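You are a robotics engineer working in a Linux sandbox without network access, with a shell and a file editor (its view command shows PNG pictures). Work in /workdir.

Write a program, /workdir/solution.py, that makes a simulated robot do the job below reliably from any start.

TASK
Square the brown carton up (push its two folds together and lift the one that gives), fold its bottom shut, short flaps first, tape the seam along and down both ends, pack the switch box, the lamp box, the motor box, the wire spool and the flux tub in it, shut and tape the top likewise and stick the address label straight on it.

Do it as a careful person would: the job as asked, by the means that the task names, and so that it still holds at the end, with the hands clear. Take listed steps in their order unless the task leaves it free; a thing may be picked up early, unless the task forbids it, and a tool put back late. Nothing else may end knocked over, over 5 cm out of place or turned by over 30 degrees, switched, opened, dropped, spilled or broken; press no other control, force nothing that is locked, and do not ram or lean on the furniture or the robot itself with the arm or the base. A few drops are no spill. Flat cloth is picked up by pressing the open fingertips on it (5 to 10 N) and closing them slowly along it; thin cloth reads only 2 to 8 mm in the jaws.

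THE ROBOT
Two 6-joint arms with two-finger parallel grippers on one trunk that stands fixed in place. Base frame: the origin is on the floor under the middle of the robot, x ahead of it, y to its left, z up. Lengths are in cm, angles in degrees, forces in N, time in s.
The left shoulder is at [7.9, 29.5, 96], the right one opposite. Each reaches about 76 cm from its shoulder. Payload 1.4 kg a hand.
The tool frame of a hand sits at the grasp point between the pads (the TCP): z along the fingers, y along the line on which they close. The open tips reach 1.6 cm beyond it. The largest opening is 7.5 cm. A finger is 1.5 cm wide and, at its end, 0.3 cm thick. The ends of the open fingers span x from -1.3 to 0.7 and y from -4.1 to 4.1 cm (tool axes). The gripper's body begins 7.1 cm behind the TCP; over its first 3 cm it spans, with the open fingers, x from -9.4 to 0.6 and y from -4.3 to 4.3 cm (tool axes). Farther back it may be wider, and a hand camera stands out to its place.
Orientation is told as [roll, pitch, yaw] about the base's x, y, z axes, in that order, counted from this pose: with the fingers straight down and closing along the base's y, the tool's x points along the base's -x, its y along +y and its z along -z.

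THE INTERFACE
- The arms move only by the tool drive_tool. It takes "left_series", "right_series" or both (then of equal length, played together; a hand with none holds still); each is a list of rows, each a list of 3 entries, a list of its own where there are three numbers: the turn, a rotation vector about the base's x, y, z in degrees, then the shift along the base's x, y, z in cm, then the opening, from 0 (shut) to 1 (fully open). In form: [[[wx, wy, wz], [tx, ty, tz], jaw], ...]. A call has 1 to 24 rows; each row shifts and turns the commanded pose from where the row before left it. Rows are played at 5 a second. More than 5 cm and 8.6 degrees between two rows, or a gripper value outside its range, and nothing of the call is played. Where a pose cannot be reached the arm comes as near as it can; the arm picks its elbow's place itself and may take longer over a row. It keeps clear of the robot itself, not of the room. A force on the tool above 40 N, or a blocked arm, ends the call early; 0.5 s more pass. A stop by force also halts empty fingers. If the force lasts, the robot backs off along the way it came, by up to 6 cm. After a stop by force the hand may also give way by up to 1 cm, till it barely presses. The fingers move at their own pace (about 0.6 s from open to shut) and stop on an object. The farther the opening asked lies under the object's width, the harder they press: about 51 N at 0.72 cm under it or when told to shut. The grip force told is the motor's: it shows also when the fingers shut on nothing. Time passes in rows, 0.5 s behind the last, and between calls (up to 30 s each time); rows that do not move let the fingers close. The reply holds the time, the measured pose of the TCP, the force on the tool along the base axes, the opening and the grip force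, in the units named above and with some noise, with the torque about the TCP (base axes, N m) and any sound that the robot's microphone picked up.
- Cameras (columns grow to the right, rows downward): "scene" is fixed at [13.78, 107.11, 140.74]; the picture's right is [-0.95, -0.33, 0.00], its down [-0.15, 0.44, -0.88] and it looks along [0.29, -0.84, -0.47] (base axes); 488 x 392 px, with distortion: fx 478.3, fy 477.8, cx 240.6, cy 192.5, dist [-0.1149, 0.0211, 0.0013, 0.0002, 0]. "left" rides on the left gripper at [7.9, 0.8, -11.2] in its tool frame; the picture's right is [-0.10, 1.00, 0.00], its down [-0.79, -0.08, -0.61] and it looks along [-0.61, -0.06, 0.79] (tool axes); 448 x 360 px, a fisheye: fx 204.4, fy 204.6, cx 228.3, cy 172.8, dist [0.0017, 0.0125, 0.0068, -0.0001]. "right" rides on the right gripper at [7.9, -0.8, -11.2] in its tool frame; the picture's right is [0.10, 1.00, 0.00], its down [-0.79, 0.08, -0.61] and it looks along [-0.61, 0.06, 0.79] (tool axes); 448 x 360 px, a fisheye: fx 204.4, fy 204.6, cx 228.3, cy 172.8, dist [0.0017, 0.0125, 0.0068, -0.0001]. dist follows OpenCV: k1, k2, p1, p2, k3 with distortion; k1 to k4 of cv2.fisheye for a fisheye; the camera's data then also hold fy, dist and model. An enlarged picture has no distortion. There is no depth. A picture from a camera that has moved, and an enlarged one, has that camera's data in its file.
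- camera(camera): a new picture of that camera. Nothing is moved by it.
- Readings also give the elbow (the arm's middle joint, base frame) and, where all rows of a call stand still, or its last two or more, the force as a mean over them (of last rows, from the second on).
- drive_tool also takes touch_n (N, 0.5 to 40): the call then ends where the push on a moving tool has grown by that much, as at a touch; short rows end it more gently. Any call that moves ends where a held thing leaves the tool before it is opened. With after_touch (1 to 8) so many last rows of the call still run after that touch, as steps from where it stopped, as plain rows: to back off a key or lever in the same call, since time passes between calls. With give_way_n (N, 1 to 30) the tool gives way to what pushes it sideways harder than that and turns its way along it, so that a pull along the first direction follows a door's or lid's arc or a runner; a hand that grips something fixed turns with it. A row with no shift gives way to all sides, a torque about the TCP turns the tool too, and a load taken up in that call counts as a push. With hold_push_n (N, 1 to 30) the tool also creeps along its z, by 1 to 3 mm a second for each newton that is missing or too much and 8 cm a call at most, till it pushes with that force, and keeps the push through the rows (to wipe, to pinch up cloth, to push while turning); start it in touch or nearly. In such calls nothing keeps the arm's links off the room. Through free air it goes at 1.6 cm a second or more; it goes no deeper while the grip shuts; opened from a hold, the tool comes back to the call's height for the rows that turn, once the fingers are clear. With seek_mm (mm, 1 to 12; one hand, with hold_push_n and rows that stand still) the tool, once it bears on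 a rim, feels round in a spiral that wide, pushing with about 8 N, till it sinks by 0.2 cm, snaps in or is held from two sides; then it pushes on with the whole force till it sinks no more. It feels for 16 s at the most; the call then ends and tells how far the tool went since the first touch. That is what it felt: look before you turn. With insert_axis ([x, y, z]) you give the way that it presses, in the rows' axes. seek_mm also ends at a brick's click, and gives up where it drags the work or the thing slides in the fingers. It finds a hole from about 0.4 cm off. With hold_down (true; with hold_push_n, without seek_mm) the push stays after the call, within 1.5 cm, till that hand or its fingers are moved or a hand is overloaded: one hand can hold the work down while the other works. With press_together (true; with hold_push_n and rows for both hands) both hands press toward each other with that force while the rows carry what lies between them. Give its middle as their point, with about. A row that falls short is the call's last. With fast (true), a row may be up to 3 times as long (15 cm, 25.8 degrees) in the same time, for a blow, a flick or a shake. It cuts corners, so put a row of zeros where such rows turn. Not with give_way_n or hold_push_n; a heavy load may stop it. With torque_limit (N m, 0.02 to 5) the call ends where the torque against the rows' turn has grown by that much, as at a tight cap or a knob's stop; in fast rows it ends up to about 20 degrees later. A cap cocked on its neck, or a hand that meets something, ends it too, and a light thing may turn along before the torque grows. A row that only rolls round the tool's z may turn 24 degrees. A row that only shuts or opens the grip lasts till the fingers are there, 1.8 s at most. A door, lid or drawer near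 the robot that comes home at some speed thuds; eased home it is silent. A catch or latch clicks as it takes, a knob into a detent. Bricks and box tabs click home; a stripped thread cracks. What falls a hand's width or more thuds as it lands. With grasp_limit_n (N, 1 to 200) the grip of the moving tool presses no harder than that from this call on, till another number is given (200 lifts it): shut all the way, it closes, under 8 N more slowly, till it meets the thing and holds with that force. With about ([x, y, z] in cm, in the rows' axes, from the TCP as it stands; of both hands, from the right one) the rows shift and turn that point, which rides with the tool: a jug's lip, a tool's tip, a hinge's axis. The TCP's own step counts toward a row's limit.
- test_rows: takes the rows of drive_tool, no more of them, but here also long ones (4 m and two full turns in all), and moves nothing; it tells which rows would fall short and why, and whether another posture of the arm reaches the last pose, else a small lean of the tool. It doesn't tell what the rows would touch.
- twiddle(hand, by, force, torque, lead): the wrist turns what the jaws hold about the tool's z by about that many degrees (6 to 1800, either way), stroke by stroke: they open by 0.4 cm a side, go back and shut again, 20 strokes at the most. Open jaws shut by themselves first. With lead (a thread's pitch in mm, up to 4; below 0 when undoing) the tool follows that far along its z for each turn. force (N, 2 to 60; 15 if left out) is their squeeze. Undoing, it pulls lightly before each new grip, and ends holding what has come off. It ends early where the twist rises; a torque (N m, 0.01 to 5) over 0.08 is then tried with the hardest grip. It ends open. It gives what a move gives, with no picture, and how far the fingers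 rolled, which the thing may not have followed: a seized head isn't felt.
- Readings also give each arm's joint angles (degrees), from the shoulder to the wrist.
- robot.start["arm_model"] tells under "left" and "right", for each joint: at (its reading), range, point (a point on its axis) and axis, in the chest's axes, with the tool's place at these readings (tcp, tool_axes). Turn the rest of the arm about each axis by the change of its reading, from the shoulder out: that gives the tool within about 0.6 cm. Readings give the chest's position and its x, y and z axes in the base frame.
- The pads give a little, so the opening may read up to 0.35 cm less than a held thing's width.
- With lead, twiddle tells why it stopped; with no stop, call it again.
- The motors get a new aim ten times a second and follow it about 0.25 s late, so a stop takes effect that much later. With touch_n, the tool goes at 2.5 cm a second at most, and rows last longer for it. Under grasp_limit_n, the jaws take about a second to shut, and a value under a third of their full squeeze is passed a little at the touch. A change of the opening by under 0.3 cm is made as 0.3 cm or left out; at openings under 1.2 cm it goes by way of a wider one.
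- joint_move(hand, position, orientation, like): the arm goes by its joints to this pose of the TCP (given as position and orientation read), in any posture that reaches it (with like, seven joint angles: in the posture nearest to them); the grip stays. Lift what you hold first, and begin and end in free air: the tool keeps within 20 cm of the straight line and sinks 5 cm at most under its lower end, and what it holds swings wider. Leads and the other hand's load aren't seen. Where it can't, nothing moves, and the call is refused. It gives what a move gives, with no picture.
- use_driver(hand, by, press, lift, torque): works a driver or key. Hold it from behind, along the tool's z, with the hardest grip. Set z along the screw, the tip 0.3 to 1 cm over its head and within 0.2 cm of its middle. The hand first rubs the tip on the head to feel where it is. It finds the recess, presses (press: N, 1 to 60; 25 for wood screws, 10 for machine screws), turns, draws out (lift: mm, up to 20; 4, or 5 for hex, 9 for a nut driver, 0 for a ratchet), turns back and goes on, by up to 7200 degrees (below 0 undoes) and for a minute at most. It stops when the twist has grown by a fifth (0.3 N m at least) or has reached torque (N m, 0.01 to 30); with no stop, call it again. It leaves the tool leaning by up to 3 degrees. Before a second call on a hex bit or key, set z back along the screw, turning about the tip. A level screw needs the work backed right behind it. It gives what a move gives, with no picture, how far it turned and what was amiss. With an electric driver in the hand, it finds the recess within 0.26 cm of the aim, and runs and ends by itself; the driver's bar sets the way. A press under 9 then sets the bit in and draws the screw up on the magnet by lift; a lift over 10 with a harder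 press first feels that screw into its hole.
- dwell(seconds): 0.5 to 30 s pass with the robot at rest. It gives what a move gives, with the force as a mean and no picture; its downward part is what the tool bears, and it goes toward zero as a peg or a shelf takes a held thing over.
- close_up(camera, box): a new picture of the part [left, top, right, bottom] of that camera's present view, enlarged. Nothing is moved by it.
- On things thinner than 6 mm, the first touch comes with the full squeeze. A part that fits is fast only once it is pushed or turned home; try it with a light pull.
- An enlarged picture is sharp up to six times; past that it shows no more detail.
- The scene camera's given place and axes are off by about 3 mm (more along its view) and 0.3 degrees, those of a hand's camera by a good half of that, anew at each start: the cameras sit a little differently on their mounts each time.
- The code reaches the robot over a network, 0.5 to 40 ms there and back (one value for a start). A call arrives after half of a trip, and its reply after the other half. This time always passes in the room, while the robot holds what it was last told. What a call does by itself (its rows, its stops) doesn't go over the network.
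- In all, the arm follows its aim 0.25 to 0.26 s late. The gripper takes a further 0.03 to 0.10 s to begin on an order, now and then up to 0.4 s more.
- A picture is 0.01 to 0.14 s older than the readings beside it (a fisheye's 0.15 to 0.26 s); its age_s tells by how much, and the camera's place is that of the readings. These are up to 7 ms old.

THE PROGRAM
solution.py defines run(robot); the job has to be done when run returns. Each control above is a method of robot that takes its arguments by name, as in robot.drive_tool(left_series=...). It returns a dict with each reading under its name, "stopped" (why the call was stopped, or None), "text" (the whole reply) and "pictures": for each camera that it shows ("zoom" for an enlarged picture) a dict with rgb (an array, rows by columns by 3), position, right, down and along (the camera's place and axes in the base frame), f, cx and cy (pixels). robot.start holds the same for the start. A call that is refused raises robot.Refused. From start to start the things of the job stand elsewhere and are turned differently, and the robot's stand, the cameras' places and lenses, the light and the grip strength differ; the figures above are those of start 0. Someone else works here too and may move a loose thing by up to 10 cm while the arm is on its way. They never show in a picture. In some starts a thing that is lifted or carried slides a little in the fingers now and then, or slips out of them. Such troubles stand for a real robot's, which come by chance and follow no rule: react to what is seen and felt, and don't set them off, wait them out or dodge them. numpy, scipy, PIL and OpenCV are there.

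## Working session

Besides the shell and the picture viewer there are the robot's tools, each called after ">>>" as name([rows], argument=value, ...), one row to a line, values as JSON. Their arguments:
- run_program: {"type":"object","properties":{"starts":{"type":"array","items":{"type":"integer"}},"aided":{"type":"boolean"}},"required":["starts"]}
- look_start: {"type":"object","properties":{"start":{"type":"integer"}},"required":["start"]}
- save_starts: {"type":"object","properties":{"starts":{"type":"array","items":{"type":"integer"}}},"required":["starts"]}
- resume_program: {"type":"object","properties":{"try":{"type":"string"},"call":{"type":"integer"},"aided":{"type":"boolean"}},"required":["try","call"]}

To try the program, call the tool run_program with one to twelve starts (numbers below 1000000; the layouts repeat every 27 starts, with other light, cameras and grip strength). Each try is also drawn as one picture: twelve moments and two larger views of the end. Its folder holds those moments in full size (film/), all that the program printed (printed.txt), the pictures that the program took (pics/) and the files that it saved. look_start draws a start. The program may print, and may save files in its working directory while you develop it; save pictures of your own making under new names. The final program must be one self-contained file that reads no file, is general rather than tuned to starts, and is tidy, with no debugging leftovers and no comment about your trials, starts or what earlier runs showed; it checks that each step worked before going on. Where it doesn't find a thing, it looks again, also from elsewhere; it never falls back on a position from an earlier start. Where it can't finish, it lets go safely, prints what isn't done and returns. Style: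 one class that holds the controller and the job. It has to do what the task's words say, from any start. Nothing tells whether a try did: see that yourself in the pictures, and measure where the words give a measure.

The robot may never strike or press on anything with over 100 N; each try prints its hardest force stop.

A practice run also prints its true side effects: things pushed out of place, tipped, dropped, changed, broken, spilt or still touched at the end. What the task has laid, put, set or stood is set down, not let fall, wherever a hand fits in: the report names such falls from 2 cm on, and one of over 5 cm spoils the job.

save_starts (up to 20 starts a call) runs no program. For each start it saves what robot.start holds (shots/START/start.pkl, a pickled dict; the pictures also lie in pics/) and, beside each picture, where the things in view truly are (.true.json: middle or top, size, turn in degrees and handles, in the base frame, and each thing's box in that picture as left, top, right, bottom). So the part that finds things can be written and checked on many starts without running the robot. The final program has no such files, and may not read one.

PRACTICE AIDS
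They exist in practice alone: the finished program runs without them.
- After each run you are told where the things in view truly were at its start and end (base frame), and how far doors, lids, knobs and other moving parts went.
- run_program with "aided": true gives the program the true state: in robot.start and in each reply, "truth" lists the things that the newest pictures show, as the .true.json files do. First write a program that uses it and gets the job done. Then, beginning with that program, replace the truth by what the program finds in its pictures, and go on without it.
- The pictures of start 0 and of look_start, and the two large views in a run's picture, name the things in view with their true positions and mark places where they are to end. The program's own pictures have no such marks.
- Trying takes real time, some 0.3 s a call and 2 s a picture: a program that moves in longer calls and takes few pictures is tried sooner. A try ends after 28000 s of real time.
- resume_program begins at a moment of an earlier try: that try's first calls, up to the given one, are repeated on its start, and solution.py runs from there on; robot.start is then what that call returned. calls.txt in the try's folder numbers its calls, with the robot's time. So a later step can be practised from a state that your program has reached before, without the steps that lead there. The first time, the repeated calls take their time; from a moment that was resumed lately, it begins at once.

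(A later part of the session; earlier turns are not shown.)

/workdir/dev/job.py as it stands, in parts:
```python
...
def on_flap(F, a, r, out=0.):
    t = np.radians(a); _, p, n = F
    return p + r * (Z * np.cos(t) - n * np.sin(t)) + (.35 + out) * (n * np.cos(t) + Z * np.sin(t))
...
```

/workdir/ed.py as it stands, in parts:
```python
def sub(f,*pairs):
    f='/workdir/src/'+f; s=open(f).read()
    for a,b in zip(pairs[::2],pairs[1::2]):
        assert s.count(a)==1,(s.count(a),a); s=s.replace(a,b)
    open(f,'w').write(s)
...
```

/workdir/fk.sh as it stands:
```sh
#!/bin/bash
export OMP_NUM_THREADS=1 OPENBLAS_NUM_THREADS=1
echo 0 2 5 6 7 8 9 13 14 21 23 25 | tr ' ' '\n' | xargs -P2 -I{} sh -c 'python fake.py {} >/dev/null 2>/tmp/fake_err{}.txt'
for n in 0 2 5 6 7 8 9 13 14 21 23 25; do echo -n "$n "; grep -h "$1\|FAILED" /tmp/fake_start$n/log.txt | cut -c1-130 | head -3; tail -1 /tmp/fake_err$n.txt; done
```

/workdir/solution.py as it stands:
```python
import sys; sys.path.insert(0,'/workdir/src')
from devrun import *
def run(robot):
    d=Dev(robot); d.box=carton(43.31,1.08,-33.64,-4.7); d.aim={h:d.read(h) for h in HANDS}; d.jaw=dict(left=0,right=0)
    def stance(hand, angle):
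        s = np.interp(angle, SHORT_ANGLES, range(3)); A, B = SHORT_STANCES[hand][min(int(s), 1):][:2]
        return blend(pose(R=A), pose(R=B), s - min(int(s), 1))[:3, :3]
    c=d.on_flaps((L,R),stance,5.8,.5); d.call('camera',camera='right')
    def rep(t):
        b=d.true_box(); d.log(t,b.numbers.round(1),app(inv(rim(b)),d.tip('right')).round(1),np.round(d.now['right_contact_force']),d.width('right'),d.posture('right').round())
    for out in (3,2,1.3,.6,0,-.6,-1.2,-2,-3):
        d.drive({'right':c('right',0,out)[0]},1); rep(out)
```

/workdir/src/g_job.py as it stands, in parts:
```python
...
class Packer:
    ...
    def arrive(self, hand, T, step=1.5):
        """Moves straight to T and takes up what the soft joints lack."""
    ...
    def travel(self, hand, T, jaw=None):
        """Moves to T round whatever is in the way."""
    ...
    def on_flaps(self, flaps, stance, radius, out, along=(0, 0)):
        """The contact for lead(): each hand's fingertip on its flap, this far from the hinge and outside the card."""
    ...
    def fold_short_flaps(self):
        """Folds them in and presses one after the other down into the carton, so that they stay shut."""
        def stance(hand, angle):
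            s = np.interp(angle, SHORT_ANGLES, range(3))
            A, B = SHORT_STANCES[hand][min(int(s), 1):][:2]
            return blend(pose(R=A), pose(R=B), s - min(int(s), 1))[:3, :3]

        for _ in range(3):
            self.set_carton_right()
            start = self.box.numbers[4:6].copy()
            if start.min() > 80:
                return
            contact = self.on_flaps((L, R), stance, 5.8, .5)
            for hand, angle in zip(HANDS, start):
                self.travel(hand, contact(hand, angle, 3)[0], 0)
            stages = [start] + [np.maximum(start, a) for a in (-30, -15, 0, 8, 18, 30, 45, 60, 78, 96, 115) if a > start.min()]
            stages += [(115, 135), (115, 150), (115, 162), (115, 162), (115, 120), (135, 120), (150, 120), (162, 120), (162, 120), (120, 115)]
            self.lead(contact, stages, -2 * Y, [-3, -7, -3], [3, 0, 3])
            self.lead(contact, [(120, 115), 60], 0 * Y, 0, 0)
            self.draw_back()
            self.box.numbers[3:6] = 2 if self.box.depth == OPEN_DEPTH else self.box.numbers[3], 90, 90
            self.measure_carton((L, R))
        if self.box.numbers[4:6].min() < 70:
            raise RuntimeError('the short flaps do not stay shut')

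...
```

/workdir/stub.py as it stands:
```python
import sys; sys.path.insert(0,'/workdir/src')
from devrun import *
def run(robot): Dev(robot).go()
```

```bash
cd /workdir; sed -n 620,980p src/g_job.py
```

```text
                self.travel(hand, contact(hand, angle, 2.5)[0], 0)
            self.lead(contact, [start] + [np.maximum(start, a) for a in (10, 22, 36, 50, 65, 80, 92, 98, 98) if a > start.min()], -2 * Y, [-3, -9, -3], [3, 0, 3])
            self.lead(contact, [96, 60, 30], 0 * Y, 0, 0)
            self.draw_back()
            self.box.numbers[6:] = 50
            self.measure_carton((N, F), 1.5)
            if self.box.numbers[6:].min() > 40:
                return
        raise RuntimeError('the long flaps do not stay folded')

    def spread_short_flaps(self):
        """Bends them outward to make room for the hand."""
        for _ in range(3):
            self.set_carton_right()
            start = self.box.numbers[4:6].copy()
            contact = self.on_flaps((L, R), lambda hand, angle: SPREAD_STANCES[hand], 6, -.5)
            for hand, angle in zip(HANDS, start):
                self.travel(hand, contact(hand, angle, -2, 9.5)[0], 0)
            self.drive({hand: contact(hand, angle, -1.5)[0] for hand, angle in zip(HANDS, start)})
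            self.lead(contact, [start] + [np.minimum(start, a) for a in (0, -10, -22, -36, -52, -68, -85)], 2 * Y, [-3, 0, -3], [3, 7, 3])
            self.drive({hand: [contact(hand, angle, out)[0] for angle, out in ((-60, -.5), (-35, -1), (-20, -2.5))] for hand in HANDS}, 1.5)
            self.drive({hand: shifted(self.tool(hand), 4 * Z) for hand in HANDS})
            self.box.numbers[4:6] = -40
            self.measure_carton((L, R))
            if self.box.numbers[4:6].max() < -25:
                return
        raise RuntimeError('the short flaps do not stay open')

    # ------------------------------------------------------------ taping

    def roll(self, S, way):
        """Rolls the gun through these stations, keeping it on the seam; returns where the roller has got to."""
        drift = 0
        for x, z, lean, along, down in way:
            T = shifted(gun_on_carton(S, x, z, lean), drift * S[:3, 1]) @ self.grasp
            self.drive({'right': self.bearing('right', T, S[:3, :3] @ [along, 0, down])}, .8)
            roller = app(inv(S) @ self.tool('right') @ inv(self.grasp), ROLLER)
            drift = np.clip(drift - .7 * roller[1], -1, 1)
        return roller

    def press_down(self, T, force):
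        self.drive({'left': loaded('left', T, (-Z * force, app(T, TIP)))}, 1)

    def tape(self):
        """Tapes the seam, and once more if the pictures show a gap."""
        for again in (False, True):
            self.set_carton_right()
            self.box.numbers[6:] = 50
            self.run_tape()
            views = self.measure_carton()
            views.append(self.look('right', app(rim(self.box), [10.85, 0, -2]), 20, self.box.numbers[2] - 45, 40, 15))
            seam, *ends = tape_shown(views, self.box)
            if DEBUG: DEBUG.append(('tape', seam, *ends))
            if seam > .85 and min(ends) > .45 or again and seam > .6:
                return
        raise RuntimeError('the tape does not hold')

    def run_tape(self):
        """Holds the long flaps shut with the left hand and rolls the tape up one end, along the seam and down the other."""
        self.retire('left')
        self.take_gun(TAPING_GRASP)
        S = rim(self.box)
        self.travel('right', gun_on_carton(S, 14.5, -5, -20) @ self.grasp)
        self.check_gun()
        self.travel('left', S @ tip_pose([-7.5, 0, 7.8], END_HOLD), .9)
        for z, jaw, force in ((4.3, .8, 0), (2.5, .65, 5), (1, .5, 10), (.2, .42, 13)):
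            self.jaw['left'] = jaw
            self.press_down(S @ tip_pose([-7.5, 0, z], END_HOLD), force)
        self.box.numbers[4:] = 90
        if self.roll(S, TAPE_START)[0] > 10.6:
            self.roll(S, [(8, 2.4, -20, 0, 0), (8.5, 2, -20, 0, 0)])
        self.check_gun()
        self.roll(S, TAPE_FIRST_HALF)
        self.drive({'left': [S @ tip_pose([-8, 0, z], END_HOLD) for z in (0, 3)]}, 1)
        self.travel('left', S @ tip_pose([-1, 6.5, 3], SIDE_HOLD), 0)
        self.press_down(S @ tip_pose([-1, 5.7, .5], SIDE_HOLD), 14)
        self.check_gun()
        self.roll(S, TAPE_SECOND_HALF)
        for lean in (44, 36, 28, 20):
            self.roll(S, [(-12.1, -5.6, lean, 5, 0)])
            if 'snap' in self.now['text']:
                break
        self.roll(S, [(-12.3, -5.6, lean, 0, 0), (-16.5, -5.6, lean, 0, 0)])
        self.drive({'left': [S @ tip_pose(p, SIDE_HOLD) for p in ([-1, 5.7, .5], [-1, 6.2, 3.5])]})
        self.retire('left')
        self.drive({'right': self.bearing('right', gun_on_carton(S, -18, 4, lean) @ self.grasp)}, 2)
        self.put_gun(self.gun_spot)

    # ------------------------------------------------------------ turning the carton over

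    def lay_down(self):
        for _ in range(4):
            if self.box.lying:
                return
            self.set_carton_right()
            self.tip_over()
        raise RuntimeError('the carton does not tip over')

    def tip_over(self):
        """Tips the carton between two fingertips, and lets its taped end down on the far one."""
        before, G = self.box, flat(*self.box.numbers[:3])
        stances = {hand: G[:3, :3] @ TIP_STANCES[hand] for hand in HANDS}

        def tilted(angle):
            return G @ pose([0, 7.85 - 17.2 * min(angle / 48, 1), 0], spin(0, -angle))

        def pin(hand, angle, gap, force):
            K = tilted(angle)
            out = K[:3, 1] * SIDE[hand]
            p = app(K, [0, 0, 13.3] if hand == 'left' else [0, -15.7, 16.7]) + out * (.3 + gap)
            return loaded(hand, tip_pose(p, stances[hand]), (-out * force, p))

        for hand in HANDS:
            self.travel(hand, pin(hand, 0, 2.5, 0), 0)
        self.drive({hand: [pin(hand, 0, 0, 0)] + [pin(hand, angle, 0, 4 * (angle < 50)) for angle in np.linspace(0, 54, 15)] for hand in HANDS}, 1)
        self.nudge('right', 4 * Z - 4 * G[:3, 1])
        way = []
        for angle in range(60, 91, 6):
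            back = np.interp(angle, [54, 84, 90], [4.5, 2, -1.5])
            p = app(tilted(angle), OPEN_DEPTH * Z) + back * stances['left'][:, 2] - Z * (.8 + .25 * back)
            way.append(tip_pose(np.maximum(p, [-99, -99, TABLE + 1.6]), stances['left']))
        self.drive({'left': way}, .6)
        self.nudge('left', 2 * G[:3, 1] + 7 * Z)
        self.box = carton(*app(G, [0, -3.2, 0])[:2], before.numbers[2] + 2.5, -before.numbers[3], depth=SHUT_DEPTH, lying=True)
        self.measure_carton(doubt=2.5, before=before)

    # ------------------------------------------------------------ packing

    def inside(self):
        """The carton's walls and flaps as thick blocks that leave only its inside free."""
        return [box for wall, flap, half in zip(*hinges(self.box), HALF_WALL)
                for box in placed_blocks(wall, [block(-30, 30, -.18, 20, -20, 0)]) + placed_blocks(flap, [block(.5 - half, half - .5, -.18, 10, 0, FLAP)])]

    def plan_pick(self, name):
        """The tool's pose on a thing, the hand's pitch and the width between the fingers."""
        (length, breadth, height), T = SIZES[name], self.places[name]
        yaws = np.arange(-120, 121, 10) if length == breadth else yaw_of(T) + np.arange(0, 360, 90 if length < 6.3 else 180)
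        angles, axes = orientations(yaws, np.arange(-10, 46, 5), np.arange(-20, 21, 5))
        widths = np.where(np.abs(wrap(angles[:, 0] - yaw_of(T), 180)) < 45, breadth, length)
        poses = tip_pose(app(T, Z * (height - PINCH_DEPTH)), axes)
        Q, margin = self.reach('left', np.array([poses, shifted(poses, 5 * Z)]))
        score = np.minimum(margin.min(0), 20) / 15 - 9 * (margin.min(0) < 3) - np.abs(angles[:, 1] - SLOTS[name][2]) / 15 - np.abs(angles[:, 2]) / 8 - (widths > breadth)
        for width in set(widths):
            score[widths == width] += 4 * np.minimum(clearance('left', Q[0, widths == width], hand_balls('left', min(width + 2.2, 7.5)), self.room(name, 'tray')), .6)
        best = score.argmax()
        return poses[best], angles[best, 1], widths[best]

    def plan_place(self, name, pitch, width):
        """The tool's poses from over the carton down to a thing's place in it."""
        (length, breadth, height), S, walls, balls = SIZES[name], rim(self.box), self.inside(), hand_balls('left', width + .8)
        half = np.array([length + breadth - width, width, height]) / 2
        angles, axes = orientations(yaw_of(S) + np.arange(-30, 31, 10) * (1 if length == breadth else .33), pitch + np.arange(-15, 16, 5), np.arange(-8, 9, 4))
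        held = axes @ rpy(0, -pitch, 0).T
        middle = app(S, [*SLOTS[name][:2], .75 - self.box.depth]) + Z * (np.abs(held[:, 2]) @ half)[:, None]
        tips = middle + held[:, :, 2] * (half[2] - PINCH_DEPTH)
        Q, margin = self.reach('left', tip_pose(tips, axes))
        score = np.minimum(margin, 15) / 10 + 3 * np.minimum(clearance('left', Q, balls, walls), 1.3)
        best = np.argmax(score - np.abs(angles - [yaw_of(S), pitch, 0]) @ [.05 * (length > breadth), .067, .067])
        (yaw, pitch, roll), (x, y, z) = angles[best], app(inv(S), tips[best])
        way = [tip_pose(tips[best], axes[best])]
        for up in (3.5, 7, 11, 15, FLAP + 3.5 - z):
            G = grid(x + np.arange(-3, 4) * (up > 4), [y, y * .6 if up > 4 else y], pitch + np.arange(0, 11, 2.5))
            poses = tip_pose(app(S, np.c_[G[:, :2], np.full(len(G), z + up)]), rpy(roll, -G[:, 2], yaw))
            Q, margin = self.reach('left', poses)
            score = np.minimum(margin, 12) / 3 + 2 * np.minimum(clearance('left', Q, balls, walls), 2) - np.maximum(np.abs(G[:, 0]) - 6, 0)
            best = np.argmax(score - np.abs(G - [x, y, pitch]) @ [.15, .1, .03])
            x, y, pitch = G[best]
            way.append(poses[best])
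        return way[::-1]

    def pick(self, name):
        """Lifts a thing; returns the hand's pitch and the width between the fingers."""
        for _ in range(4):
            T, pitch, width = self.plan_pick(name)
            self.travel('left', shifted(T, 6 * Z), min((width + 2.2) / 7.5, 1))
            if not self.still_there(name, 'left'):
                continue
            self.arrive('left', T)
            self.grip('left', 0, grasp_limit_n=20)
            if abs(self.width('left') - width) < .7:
                self.held = name
                self.load['left'] = load_balls(inv(T) @ self.places.pop(name), np.array([[0, 0, SIZES[name][2] / 2, norm(SIZES[name]) / 2 - .8]]))
                self.nudge('left', 6 * Z, 1.5)
                return pitch, width
            self.grip('left', min((width + 2.2) / 7.5, 1))
            self.nudge('left', 6 * Z)
            self.find(name, 'left')
        raise RuntimeError('the %s cannot be grasped' % name)

    def put_in(self, name, pitch, width):
        way = self.plan_place(name, pitch, width)
        self.travel('left', way[0])
        self.drive({'left': way[1:-1] + [shifted(way[-1], Z)]}, 2)
        if self.width('left') < width - 1:
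            raise RuntimeError('the %s is lost' % name)
        self.drive({'left': shifted(way[-1], .1 * Z)}, .5, 1)
        self.grip('left', (width + 1) / 7.5)
        self.held, self.load['left'] = None, NO_LOAD
        self.drive({'left': way[-2::-1]}, 2)

    def in_carton(self, name):
        """Whether a thing shows on the carton's floor, from where the hand is or else from over the middle."""
        S, views = rim(self.box), [self.see('left')]
        for elevation in (None, 90, 105):
            if elevation:
                views.append(self.look('left', app(S, -9 * Z), 32, yaw_of(S), elevation, 8))
            T = locate(views[-1:], name, area_round(S, 12), TABLE + .8)
            if T is not None and (np.abs(app(inv(S), T[:3, 3])[:2]) < [10, 7]).all():
                return True
        return False

    def pack(self, name):
        self.set_carton_right()
        self.retire('right')
        if name not in self.places:
            if self.in_carton(name):
                return
            self.places[name] = self.lost_at
        self.find(name, 'left')
        self.put_in(name, *self.pick(name))
        if not self.in_carton(name):
            print('The %s was set down in the carton, but is hidden there.' % name)

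    # ------------------------------------------------------------ the label

    def peel_label(self):
        """Peels the label off its feeder by its free end; returns the tool's pose in the label's frame."""
        G, K = grid(np.arange(0, 41, 5), np.arange(10, 41, 5), np.arange(-10, 41, 10)), self.find('label', 'right')
        Q, margin = self.reach('right', np.array([[K @ label_grasp(*g, back) for back in (0, 4)] for g in G]))
        gap = clearance('right', Q, hand_balls('right', 2.6), self.room('label')).min(1)
        slant, pitch, twist = G[np.argmax(np.minimum(margin.min(1), 10) + 3 * np.minimum(gap, 1.5) - np.abs(G - [15, 15, 0]) @ [.05, .08, .08])]
        self.travel('right', K @ label_grasp(slant, pitch, twist, 4), .35)
        self.arrive('right', K @ label_grasp(slant, pitch, twist), 1)
        self.grip('right', 0, grasp_limit_n=200)
        T = self.tool('right')
        self.drive({'right': [shifted(T, K[:3, :3] @ shift) for shift in ([-.3, 0, 1], [-1, 0, 2.5], [-2, 0, 4.5], [-4, 0, 7.5])]}, .7)
        grasp = tip_pose(1.5 * X, zy(spin(2, slant + 3) @ X, -Z))
        self.load['right'] = load_balls(inv(grasp), np.array([(x, 0, -.1 * x, 2.8) for x in (3, 6.5)]))
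        return grasp

    def over_carton(self, x, z, tilt):
        return rim(self.box) @ pose([x, LABEL_Y, z], spin(1, tilt)) @ self.label_grasp

    def take_label(self):
        """Brings the label over the carton, where the other hand's camera sees how it sits in the fingers."""
        for _ in range(3):
            if self.label_grasp is None:
                self.set_carton_right()
                self.retire('left')
                self.label_grasp = self.peel_label()
            self.travel('right', self.over_carton(-3.5, 8, 30))
            T, yaw = self.tool('right') @ inv(self.label_grasp) @ turn(1, 8), self.box.numbers[2]
            views = [self.look('left', app(T, 4.5 * X), 20, yaw + azimuth, elevation, 15) for azimuth, elevation in ((65, 65), (140, 40))]
            (x, y, _, yaw, _, _), score = fit_label(views, T, [.4, .5, .3, 6, 5, 3])
            if score > .5:
                self.label_grasp = inv(pose([x, y, 0], spin(2, yaw))) @ self.label_grasp
                return self.retire('left')
            self.label_grasp, self.load['right'] = None, NO_LOAD
        raise RuntimeError('the label does not come off')

    def stick_label(self):
        """Sets the label's far end on the carton, lays the rest down, slides the fingers off and presses it on."""
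        self.take_label()
        self.arrive('right', self.over_carton(-2.8, 7.5, 30), 1)
        self.drive({'right': [self.over_carton(*k) for k in ((-2.8, 6, 30), (-3.2, 5, 30), (-3.8, 3.5, 28), (-4.2, 2, 25), (-4.3, 1.1, 22))]}, .6, 1)
        self.grip('right', .12)
        self.drive({'right': self.over_carton(-7.3, 1.1, 22)}, .5)
        self.label_grasp, self.load['right'] = None, NO_LOAD
        self.nudge('right', 4 * Z)

    def press_label(self):
        points = app(rim(self.box), [[x, LABEL_Y, .3] for x in (3.6, 1.2, -1.2, -3.6)])
        axes = self.upright_fingers('right', points)
        self.travel('right', tip_pose(points[0] + 3 * Z, axes), .3)
        for p in points:
            T = tip_pose(p, axes)
            self.drive({'right': [shifted(T, Z), loaded('right', T, (-8 * Z, p))]}, 1, 2)
            self.drive({'right': shifted(T, 1.5 * Z)}, 1)
        self.nudge('right', 3 * Z)
        views = self.measure_carton()
        best, score = fit_label(views, rim(self.box) @ pose([-4.5, LABEL_Y, .1]), [1, .7, .1, 5, 0, 0])
        if score < .4:
            raise RuntimeError('the label is not to be seen on the carton')
        print('The label sits %.0f degrees off straight.' % abs(best[3]))

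    # ------------------------------------------------------------ tidying up

    def put_gun_back(self):
        """Slides the carton off the gun's first place, if it stands on it, and lays the gun there."""
        home, ways = placed_blocks(self.gun_home, THINGS['tape gun'].blocks + [block(-11, -1, -6.5, 3, 0, 6)]), np.arange(0, 18.)
        for room in (2.5, 1.2, .8):
            G = flat(*self.box.numbers[:3])
            lack = cramping(shifted(G, ways[:, None] * G[:3, 1]), [block(-10.85, 10.85, -7.85, 7.85, 0, 1)], home + self.things(), room)
            far = ways[np.argmin(lack + .02 * ways)]
            if not far:
                break
            self.slide_carton(self.box.numbers[:3] + np.r_[far * G[:2, 1], 0])
        self.retire('left')
        self.take_gun(CARRYING_GRASP)
        self.put_gun(self.gun_home)

    # ------------------------------------------------------------ the whole job

    def steps(self):
        shutting = [('folding the short flaps of the %s', self.fold_short_flaps), ('folding the long flaps of the %s', self.fold_long_flaps), ('taping the %s', self.tape)]
        return ([('finding the things', self.survey), ('clearing the gun away', self.clear_gun_away), ('squaring the carton', self.square_up),
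                 ('standing it bottom up', self.stand_up)] + [(text % 'bottom', step) for text, step in shutting]
                + [('tipping it over', self.lay_down), ('standing it upright', self.stand_up), ('opening its top', self.spread_short_flaps)]
                + [('packing the ' + name, lambda name=name: self.pack(name)) for name in SLOTS] + [(text % 'top', step) for text, step in shutting]
                + [('sticking the label on', self.stick_label), ('pressing it down', self.press_label), ('putting the gun back', self.put_gun_back),
                   ('taking the hands away', self.retire)])

    def free_hand(self, hand):
        """After a mishap: sets down what the hand carries, or notes where it was lost, and takes the hand away."""
        self.aim[hand], T, empty = self.read(hand), self.tool(hand), self.width(hand) < 1.5
        if hand == 'right' and self.grasp is not None:
            if not empty:
                self.nudge(hand, 2 * Z)
                return self.put_gun(self.gun_spot)
            self.places['tape gun'], self.grasp = flat(*place_of(T @ inv(self.grasp))), None
        elif hand == 'right' and self.label_grasp is not None:
            return self.nudge(hand, 3 * Z)
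        elif hand == 'left' and self.held:
            name, self.held, self.lost_at = self.held, None, flat(*place_of(T), TABLE + .2)
            if not empty:
                self.nudge(hand, 2 * Z)
                return self.put_in(name, np.degrees(np.arcsin(norm(T[:2, 2]))), self.width(hand))
        self.load[hand] = NO_LOAD
        self.grip(hand, max(self.jaw[hand], .35))
        self.drive({hand: shifted(T @ pose(-3 * Z), 2 * Z)}, 1.5)

    def let_go(self):
        for action in (self.free_hand, self.retire):
            for hand in HANDS:
                try:
                    action(hand)
                except (RuntimeError, self.robot.Refused) as trouble:
                    print('While letting go: %s.' % trouble)

    def attempt(self, text, step):
        for again in range(4):
            try:
                if again and self.box and 'flat carton' not in self.places:
                    self.measure_carton((L, R, N, F) if self.box.numbers[4:].min() < 80 else (), 2)
                step()
                return True
            except (RuntimeError, self.robot.Refused) as trouble:
                print('Trouble in %s: %s.' % (text, trouble))
                self.let_go()
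        return False

    def work(self):
        steps = self.steps()
        while steps and self.attempt(*steps[0]):
            steps.pop(0)
        print('Not done: %s.' % ', '.join(text for text, _ in steps) if steps else 'The carton is packed, taped and labelled.')


def run(robot):
    Packer(robot).work()
```

```bash
cd /workdir; cat src/devrun.py; cat ed.py; cat src/e_carton.py
```

```text
import sys; sys.path.insert(0,'/workdir/src')
from lib import *
import lib, traceback
DEV=dict(truth_carton=False, upto=99, hooks=None)
class Dev(Packer):
    def __init__(s,robot):
        Packer.__init__(s,robot); s.n=0; s.truth={}; s.fresh={}; s.views=[]; s.stage=0; s.cpu=time.process_time(); s.t0=time.time()
        s.startno=int(re.findall(r'start(\d+)',os.getcwd())[-1]); s.logf=open('log.txt','w'); s.quiet=False
        s.note_truth(robot.start)
        if s.now['time_s']>0:
            fs=sorted(glob.glob('/workdir/runs/*_start%d/state_*.pkl'%s.startno),key=os.path.getmtime)[::-1]; best=None
            for f in fs:
                d=pickle.load(open(f,'rb')); c=abs(d['t']-s.now['time_s'])+sum(norm((d['at'][h]-s.read(h))[:3,3]) for h in HANDS)
                if best is None or c<best[0]-1e-6: best=(c,f,d)
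            s.log('resume',best[:2]); s.__dict__.update(best[2]['state'])
            if s.stage>2: s.places.pop('flat carton',0)
            if s.stage==1: s.share_out_bench(); s.log('  spots',s.flat_spot,s.spot,place_of(s.gun_spot))
    def log(s,*a): print('#%d t%.0f'%(s.n,s.now['time_s']),*a,file=s.logf,flush=True)
    def note_truth(s,r):
        if r.get('truth'): s.fresh={t['name']:t for t in r['truth']}; s.truth.update(s.fresh)
    def call(s,control,**kw):
        s.flush(); r=Packer.call(s,control,**kw); s.n+=1; s.note_truth(r)
        extra=[l[:150] for l in r['text'].split('\n') if ('heard' in l.lower() and re.sub('rip|heard|[ ,:]','',l)) or 'out of reach' in l]
        if r['stopped'] or extra: s.log('  !',sys._getframe(1).f_code.co_name,s.where(),r['stopped'],*extra)
        return r
    def flush(s):
        for d in DEBUG[getattr(s,'flushed',1):]:
            if d[0] in('tape','held label','carton','folds'): s.log('  dbg',*[np.round(x,2) if not isinstance(x,str) else x for x in d])
        s.flushed=len(DEBUG)
    def check_gun(s):
        g0=s.grasp; Packer.check_gun(s); D=s.grasp@inv(g0); g=s.fresh.get('blue tape gun'); G=s.tool('right')@inv(s.grasp)
        s.log('  seat',s.where().split('/')[-2],'kept' if g0 is s.grasp else 'turn %.1f'%rvec(inv(g0)@s.grasp)[1],s.grasp[:3,3].round(1),'true axis',(G[:3,:3].T@(g['centre']-G[:3,3])).round(1) if g else '')
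    def in_carton(s,name):
        n=s.n; r=Packer.in_carton(s,name); t=s.truth.get(name)
        s.log('  in carton',name,r,s.n-n,'%.2f'%DEBUG[-1][1],np.round(DEBUG[-1][2],2),(app(inv(rim(s.box)),t['centre']).round(1),t['tilt']) if t else ''); return r
    def let_go(s):
        s.log('TROUBLE',traceback.format_exc()[-420:].replace('\n',' | ')); Packer.let_go(s)
    def where(s):
        return '/'.join(f.name for f in traceback.extract_stack() if f.filename.endswith('g_job.py') and f.name not in('play','drive','call','<lambda>','swing'))
    def true_box(s):
        t={k.replace('brown carton','').strip():v for k,v in s.fresh.items() if k.startswith('brown carton')}
        w=[180-v['now'] if 'back' in k else v['now'] for k,v in t.items() if k.endswith('wall')]; th=np.radians(w[0] if w else getattr(s,'shear',90)); s.shear=np.degrees(th)
        v=np.array([np.cos(th),-np.sin(th),0])*7.5; mid={'front':-v+Y*.17,'back':v-Y*.17,'left':-X*10.67,'right':X*10.67}; A=[];B=[]
        for k,p in t.items():
            w=k.split()
            if k=='': A.append(mid['front']); B.append(p['centre'])
            elif k.endswith('wall'): A.append(mid[w[0]]); B.append(p['centre'])
            elif k.endswith('flap'): A.append(mid[w[0]]+Z*(5.6 if w[0] in('front','back') else 5.2)*(1 if w[1]=='top' else -1)); B.append(p['pivot'])
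        if len(A)<3: return None
        A=np.array(A);B=np.array(B);Rr=Rotation.align_vectors(B-B.mean(0),A-A.mean(0))[0].as_matrix(); C=pose(B.mean(0)-Rr@A.mean(0),Rr)
        S0=rim(s.box) if s.box else flat(0,0,-90)@turn(0,90); lying=abs(C[2,2])<.7; want=S0[:3,2] if s.box and s.box.lying==lying else Z if not lying else -S0[:3,1]
        e=np.sign(C[:3,2]@want); x=C[:3,0]*np.sign(C[:3,0]@S0[:3,0]); z=e*C[:3,2]; S=pose(C[:3,3]+5.6*z,np.column_stack([x,np.cross(z,x),z])); fl=[0]*4; sk=0
        for k,m in mid.items():
            l=app(inv(S)@C,m); i=(L if l[0]<0 else R) if k in('left','right') else (N if l[1]<0 else F); fl[i]=s.truth.get('brown carton %s %s flap'%(k,'top' if e>0 else 'bottom'),{}).get('now',0)
            if i==F: sk=np.degrees(np.arctan2(l[0],l[1]))
        b=carton(*S[:2,3],yaw_of(S),sk,fl,s.box.depth if s.box else OPEN_DEPTH,lying); b.tilt=norm(rvec(inv(rim(b))@S)); b.dz=S[2,3]-rim(b)[2,3]; return b
    def see(s,hand):
        v=Packer.see(s,hand)
        if s.stage:
            w=SimpleNamespace(**v.__dict__); w.rgb=np.clip(v.rgb/1.3,0,255).astype(np.uint8)
            s.views.append(dict(view=w,where=s.where(),stage=s.stage,n=s.n,truth=dict(s.fresh),box=pickle.loads(pickle.dumps(s.box)),true_box=s.true_box() if s.box else None,tool={h:s.tool(h) for h in HANDS},grasp=s.grasp,places=dict(s.places),width={h:s.width(h) for h in HANDS}))
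        return v
    def measure_carton(s,*a,**k):
        exp=s.box.numbers.copy(); r=Packer.measure_carton(s,*a,**k); b=s.true_box(); e='sc %.2f ev %.0f/%.0f'%DEBUG[-1][1:4]; s.flushed=len(DEBUG)
        if b is None: s.log('  carton',exp.round(1),'->',s.box.numbers.round(1),e); return r
        s.log('  carton',b.numbers.round().astype(int),'tilt %.0f dz %.1f'%(b.tilt,b.dz) if b.tilt>2.5 or abs(b.dz)>.4 else '','off',(s.box.numbers-b.numbers)[:4].round(1),(s.box.numbers-b.numbers)[4:].round().astype(int),e)
        if DEV['truth_carton']: s.box=b
        return r
    def find(s,name,hand):
        n=s.n; T=Packer.find(s,name,hand)
        try: E=inv(true_pose(s.truth,name))@T; e='off %s %.1f'%(E[:3,3].round(1),wrap(yaw_of(E),180))
        except KeyError: e=''
        s.log('  found',name,place_of(T).round(1),e,'%.2f'%DEBUG[-1][1]); return T
    def still_there(s,name,hand):
        k=len(DEBUG); r=Packer.still_there(s,name,hand)
        if not r: s.log('  NOT still there',name,DEBUG[k:k+1])
        return r
    def travel(s,hand,T,jaw=None):
        t=time.process_time()
        try: return Packer.travel(s,hand,T,jaw)
        except RuntimeError:
            q,m=s.reach(hand,T); s.log('  travel failed',hand,T[:3,3],q.round(),'margin %.0f'%m,'gaps',clearance(hand,np.array([s.posture(hand),q]),s.balls(hand),s.room(),s.arm(OTHER[hand]))); raise
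        finally:
            if time.process_time()-t>3: s.log('  slow travel',s.where(),'%.0fs'%(time.process_time()-t))
    def drive(s,ways,*a,**k):
        for h,w in ways.items():
            q,m=s.reach(h,np.reshape(w,(-1,4,4)))
            if m.min()<0: s.log('  beyond reach',h,s.where(),'%.0f'%m.min(),q[m.argmin()].round())
        r=Packer.drive(s,ways,*a,**k)
        if DEV['hooks']: DEV['hooks'](s,ways)
        return r
    def roll(s,S,way):
        r=Packer.roll(s,S,way); b=s.true_box(); g=s.fresh.get('blue tape gun')
        s.log('  roll',way[-1][:3],r.round(1),'box',(b.numbers-s.box.numbers)[:3].round(1) if b else '','gun off',(S[:3,:3].T@(g['centre']-(s.tool('right')@inv(s.grasp))[:3,3])).round(1) if g else ''); return r
    def dump(s):
        keep={k:v for k,v in s.__dict__.items() if k not in('robot','now','views','logf','n','cpu','t0','startno','flushed')}
        pickle.dump(dict(state=keep,t=s.now['time_s'],at={h:s.read(h) for h in HANDS}),open('state_%02d.pkl'%s.stage,'wb'))
        pickle.dump(s.views,open('views.pkl','wb'))
    def go(s):
        steps=s.steps(); text=''
        try:
            while s.stage<min(len(steps),DEV['upto']):
                text,step=steps[s.stage]; s.log('==',s.stage,text,'real %.0f cpu %.0f'%(time.time()-s.t0,time.process_time()-s.cpu))
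                if not s.attempt(text,step): raise RuntimeError('gave up')
                s.stage+=1; s.flush()
                if s.stage==1: s.log('  spots',s.flat_spot,s.spot,place_of(s.gun_spot),'edge',s.edge)
                s.dump()
            s.log('== done','real %.0f cpu %.0f'%(time.time()-s.t0,time.process_time()-s.cpu)); print('done')
        except Exception as e:
            s.log('FAILED',text,traceback.format_exc()[-700:]); print('FAILED',s.stage,repr(e)[:100]); pickle.dump(s.views,open('views.pkl','wb'))

def trace(*names):
    def hook(s,ways):
        w=s.where()
        if not any(n in w for n in names): return
        c=s.fresh.get('brown carton',{}); a=[180-v['now'] if 'back' in k else v['now'] for k,v in s.fresh.items() if k.endswith('wall')]
        s.log('   ',w.split('/')[-1],'wall %.0f'%(a[0] if a else -1),(s.true_box() or s.box).numbers.round(0) if s.box else np.round(c.get('centre',[]),1),*['%s %s lag %s F %s'%(h[0],s.tip(h).round(1),(s.tip(h)-app(np.reshape(ways[h],(-1,4,4))[-1],TIP)).round(1),np.round(s.now[h+'_contact_force'])) for h in ways])
    DEV['hooks']=hook

def trace_tape(zoom=None,zbox=[250,60,440,215]):
    ims=[]
    def hook(s,ways):
        if not s.where().endswith('roll'): return
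        S=rim(s.true_box() or s.box); G=inv(S)@s.tool('right')@inv(s.grasp); g=s.fresh.get('blue tape gun'); snd=re.findall(r'heard: (.*)',s.now['text'])
        W=inv(S)@np.reshape(ways['right'],(-1,4,4))[-1]@inv(s.grasp)
        s.log('    roller',app(G,ROLLER).round(1),'aim',app(W,ROLLER).round(1),'lean %.0f side %.0f'%(np.degrees(np.arctan2(G[0,0],-G[2,0])),np.degrees(np.arcsin(G[1,0]))),'gun off',(app(inv(S),g['centre'])-G[:3,3]).round(1) if g else '','true side %.1f tilt %s'%(np.degrees(np.arcsin(unit(np.subtract(g['centre'],g['handles'][0]))@S[:3,1])),g['tilt']) if g else '','F',(S[:3,:3].T@s.now['right_contact_force']).round(),'gap %.1f'%clearance('right',s.posture('right'),s.balls('right'),[],s.arm('left')),snd)
        if zoom and zoom(app(G,ROLLER)):
            ims.append([s.robot.camera(camera=k)['pictures'][k]['rgb'] for k in HANDS]+[s.robot.close_up(camera='scene',box=zbox)['pictures']['zoom']['rgb']]); pickle.dump(ims,open('tape.pkl','wb'))
    DEV['hooks']=hook
def sub(f,*pairs):
    f='/workdir/src/'+f; s=open(f).read()
    for a,b in zip(pairs[::2],pairs[1::2]):
        assert s.count(a)==1,(s.count(a),a); s=s.replace(a,b)
    open(f,'w').write(s)
def cut(f,start,end,new):
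    f='/workdir/src/'+f; s=open(f).read(); assert s.count(start)==1,(s.count(start),start); i=s.index(start); j=s.index(end,i+1) if end else len(s); open(f,'w').write(s[:i]+new+s[j:])


# ---------------------------------------------------------------- the opened carton

# Its walls and flaps: the short ones at the left and right end of the seam, the near and the far long one.
L, R, N, F = range(4)
HALF_WALL = np.array([7.85, 7.85, 10.85, 10.85])
FLAP, OPEN_DEPTH, SHUT_DEPTH = 7.5, 18.7, 11.55


def carton(x, y, yaw, skew=0, flaps=(0, 0, 0, 0), depth=OPEN_DEPTH, lying=False):
    """A carton with the middle of its upper (if lying: nearer) rim over x, y; a flap's angle is 0 when straight, 90 when shut."""
    return SimpleNamespace(numbers=np.array([x, y, yaw, skew, *flaps], float), depth=depth, lying=lying)


def rim(box, numbers=None):
    """The frame in the middle of the rim: x along the seam, y to the far wall, z out of the carton."""
    x, y, yaw = (box.numbers if numbers is None else numbers).T[:3]
    return flat(x, y, yaw) @ (pose([0, 0, 7.85], spin(0, 90)) if box.lying else pose([0, 0, box.depth]))


def hinges(box, numbers=None):
    """Frames on the four hinges (x along, y outward, z along the wall), and those of the flaps on them."""
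    numbers = box.numbers if numbers is None else numbers
    skew = spin(2, -numbers[..., 3])
    H = np.stack([pose([-10.67, 0, -.4], skew) @ turn(2, 90), pose([10.67, 0, -.4], skew) @ turn(2, -90),
                  pose(-7.67 * skew[..., 1], spin(2, 180)), pose(7.67 * skew[..., 1])], -3)
    H = rim(box, numbers)[..., None, :, :] @ H
    return H, H @ turn(0, numbers[..., 4:])


def plates(box, numbers=None):
    out = []
    for wall, flap, half in zip(*hinges(box, numbers), HALF_WALL):
        out += placed_blocks(wall, [block(-half, half, -.18, .18, -box.depth, 0)]) + placed_blocks(flap, [block(.5 - half, half - .5, -.18, .18, 0, FLAP)])
    return out


def flap_axes(box, k, angle):
    return hinges(box)[0][k] @ turn(0, angle)


def carton_lines(box, numbers):
    """The edges of the walls, then those of each flap."""
    walls, flaps = hinges(box, numbers)
    parts = [[], []]
    for k, half in enumerate(HALF_WALL):
        foot, corner, side = (.65 if k < N else .2) - box.depth, half - .2, half - .57
        parts[0].append(carried(walls[..., k, :, :], outline([(-corner, .15, -.4), (-corner, .15, foot), (corner, .15, foot)], 1.2, False)))
        parts[1].append(carried(flaps[..., k, :, :], outline([(-side, 0, -.05), (-side, 0, 7.6), (side, 0, 7.6), (side, 0, -.05)])))
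    return [np.concatenate(parts[0], -2)] + parts[1]


def flap_angle(views, box, numbers, k):
    """The angle at which a flap fits the views best; one that is hidden stays as it was thought to be."""
    angles, scores = np.arange(-90, 131, 4.), []
    for angle in angles:
        guess = np.r_[numbers[:4 + k], angle, numbers[5 + k:]]
        lines, solids = carton_lines(box, guess)[1 + k], plates(box, guess)
        scores.append(sum(((agreement(v, lines, .25) - .2) * in_sight(v, lines[:, :3], solids)).sum() for v in views))
    return angles[np.argmax(scores - np.minimum(np.abs(angles - box.numbers[4 + k]), 25) / 4)]


def moved(box, numbers):
    return SimpleNamespace(numbers=np.array(numbers, float), depth=box.depth, lying=box.lying)


def fit_carton(views, box, doubt, worked=()):
    """The carton as the views show it, and how well it fits; the flaps that were worked on may stand anyhow."""
    def settle(guess, doubt, blurs, tries):
        return fit(views, lambda g: np.concatenate(carton_lines(box, g), -2), guess, doubt, lambda g: plates(box, g), blurs, .005, tries)

    loose = box.depth == OPEN_DEPTH and box.numbers[4:6].min() < 70
    numbers, _ = settle(box.numbers, [doubt, doubt, 2 + 3 * doubt, 2.5 * loose, 0, 0, 0, 0], (.5 + .5 * doubt, .5 + .25 * doubt, .5, .3, .3), int(500 * doubt))
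    for k in worked:
        numbers[4 + k] = flap_angle(views, box, numbers, k)
    numbers, score = settle(numbers, [.3, .3, 1, 1.5 * loose, *(3 * (k in worked) for k in range(4))], (.3, .2, .15, .15, 0, 0), 400)
    return moved(box, numbers), score


def search_carton(views, box, worked):
    """Fits of the carton from the likeliest places far round the one where it was thought to be."""
    guesses = box.numbers + grid(span(0, 12, 1.5), span(0, 12, 1.5), span(0, 32, 8), *[[0]] * 5)
    P = np.concatenate(carton_lines(box, box.numbers))[:, :3]
    score = rating(views, lambda g: np.concatenate(carton_lines(box, g), -2), guesses, .8, [in_sight(view, P, plates(box)) for view in views])
    for _ in range(3):
        guess = guesses[score.argmax()]
        score[norm((guesses - guess)[:, :3] / [1, 1, 5]) < 3] = -9
        yield fit_carton(views, moved(box, guess), 1, worked)[0]


def evidence(views, box):
    """How much more of this carton's outline the views show than chance would."""
    lines = np.concatenate(carton_lines(box, box.numbers))
    return sum(((agreement(view, lines, .1) - .25) * in_sight(view, lines[:, :3], plates(box))).sum() for view in views)


def tape_shown(views, box):
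    """The share that is seen to be taped of the seam and of the way down each end."""
    ways = [grid(np.linspace(-10, 10, 21), [0], [.2])] + [grid([10.9 * s], [0], np.linspace(-1, -3.5, 6)) for s in (-1, 1)]
    S, shares = rim(box), []
    for way in ways:
        taped = np.zeros((2, len(way)), bool)
        for view in views:
            P = app(S, way + np.array([-.6, .6, -5, 5])[:, None, None] * Y)
            seen = in_sight(view, P, plates(box))
            tone = np.log(sample(cv2.blur(view.rgb, (3, 3)), project(view, P)) + 10)
            warmth = tone[..., 0] - tone[..., 2]
            if seen[2:].any():
                taped |= seen[:2] & (warmth[:2] > 1.25 * np.median(warmth[2:][seen[2:]]))
        shares.append(taped.all(0).mean())
    return np.array(shares)
```

```bash
cd /workdir; export OMP_NUM_THREADS=1 OPENBLAS_NUM_THREADS=1; python - <<'E'
from ed import *
sub('g_job.py',
"""            contact = self.on_flaps((L, R), stance, 5.8, .5)
            for hand, angle in zip(HANDS, start):
                self.travel(hand, contact(hand, angle, 3)[0], 0)
""",
"""            on_flap = self.on_flaps((L, R), stance, 5.8, .5)

            def contact(hand, angle, out=.5):
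                return on_flap(hand, angle, out, np.interp(angle, [10, 45], [4.8, 5.8]))

            for hand, angle in zip(HANDS, start):
                self.travel(hand, contact(hand, angle, 3)[0], 0)
                self.arrive(hand, contact(hand, angle, 1.6)[0], 1)
""")
E
cp stub.py solution.py; time ./fk.sh "TROUBLE\|beyond\|failed\|slow"
```

```text
0 2 5 6 7 8 9 13 #52 t128   beyond reach left attempt/stand_up/raise_carton -2 [ 34.  53.  14.  92.  97. -13.]
14 21 23 25 
real	2m42.584s
user	5m4.432s
sys	0m5.464s
```

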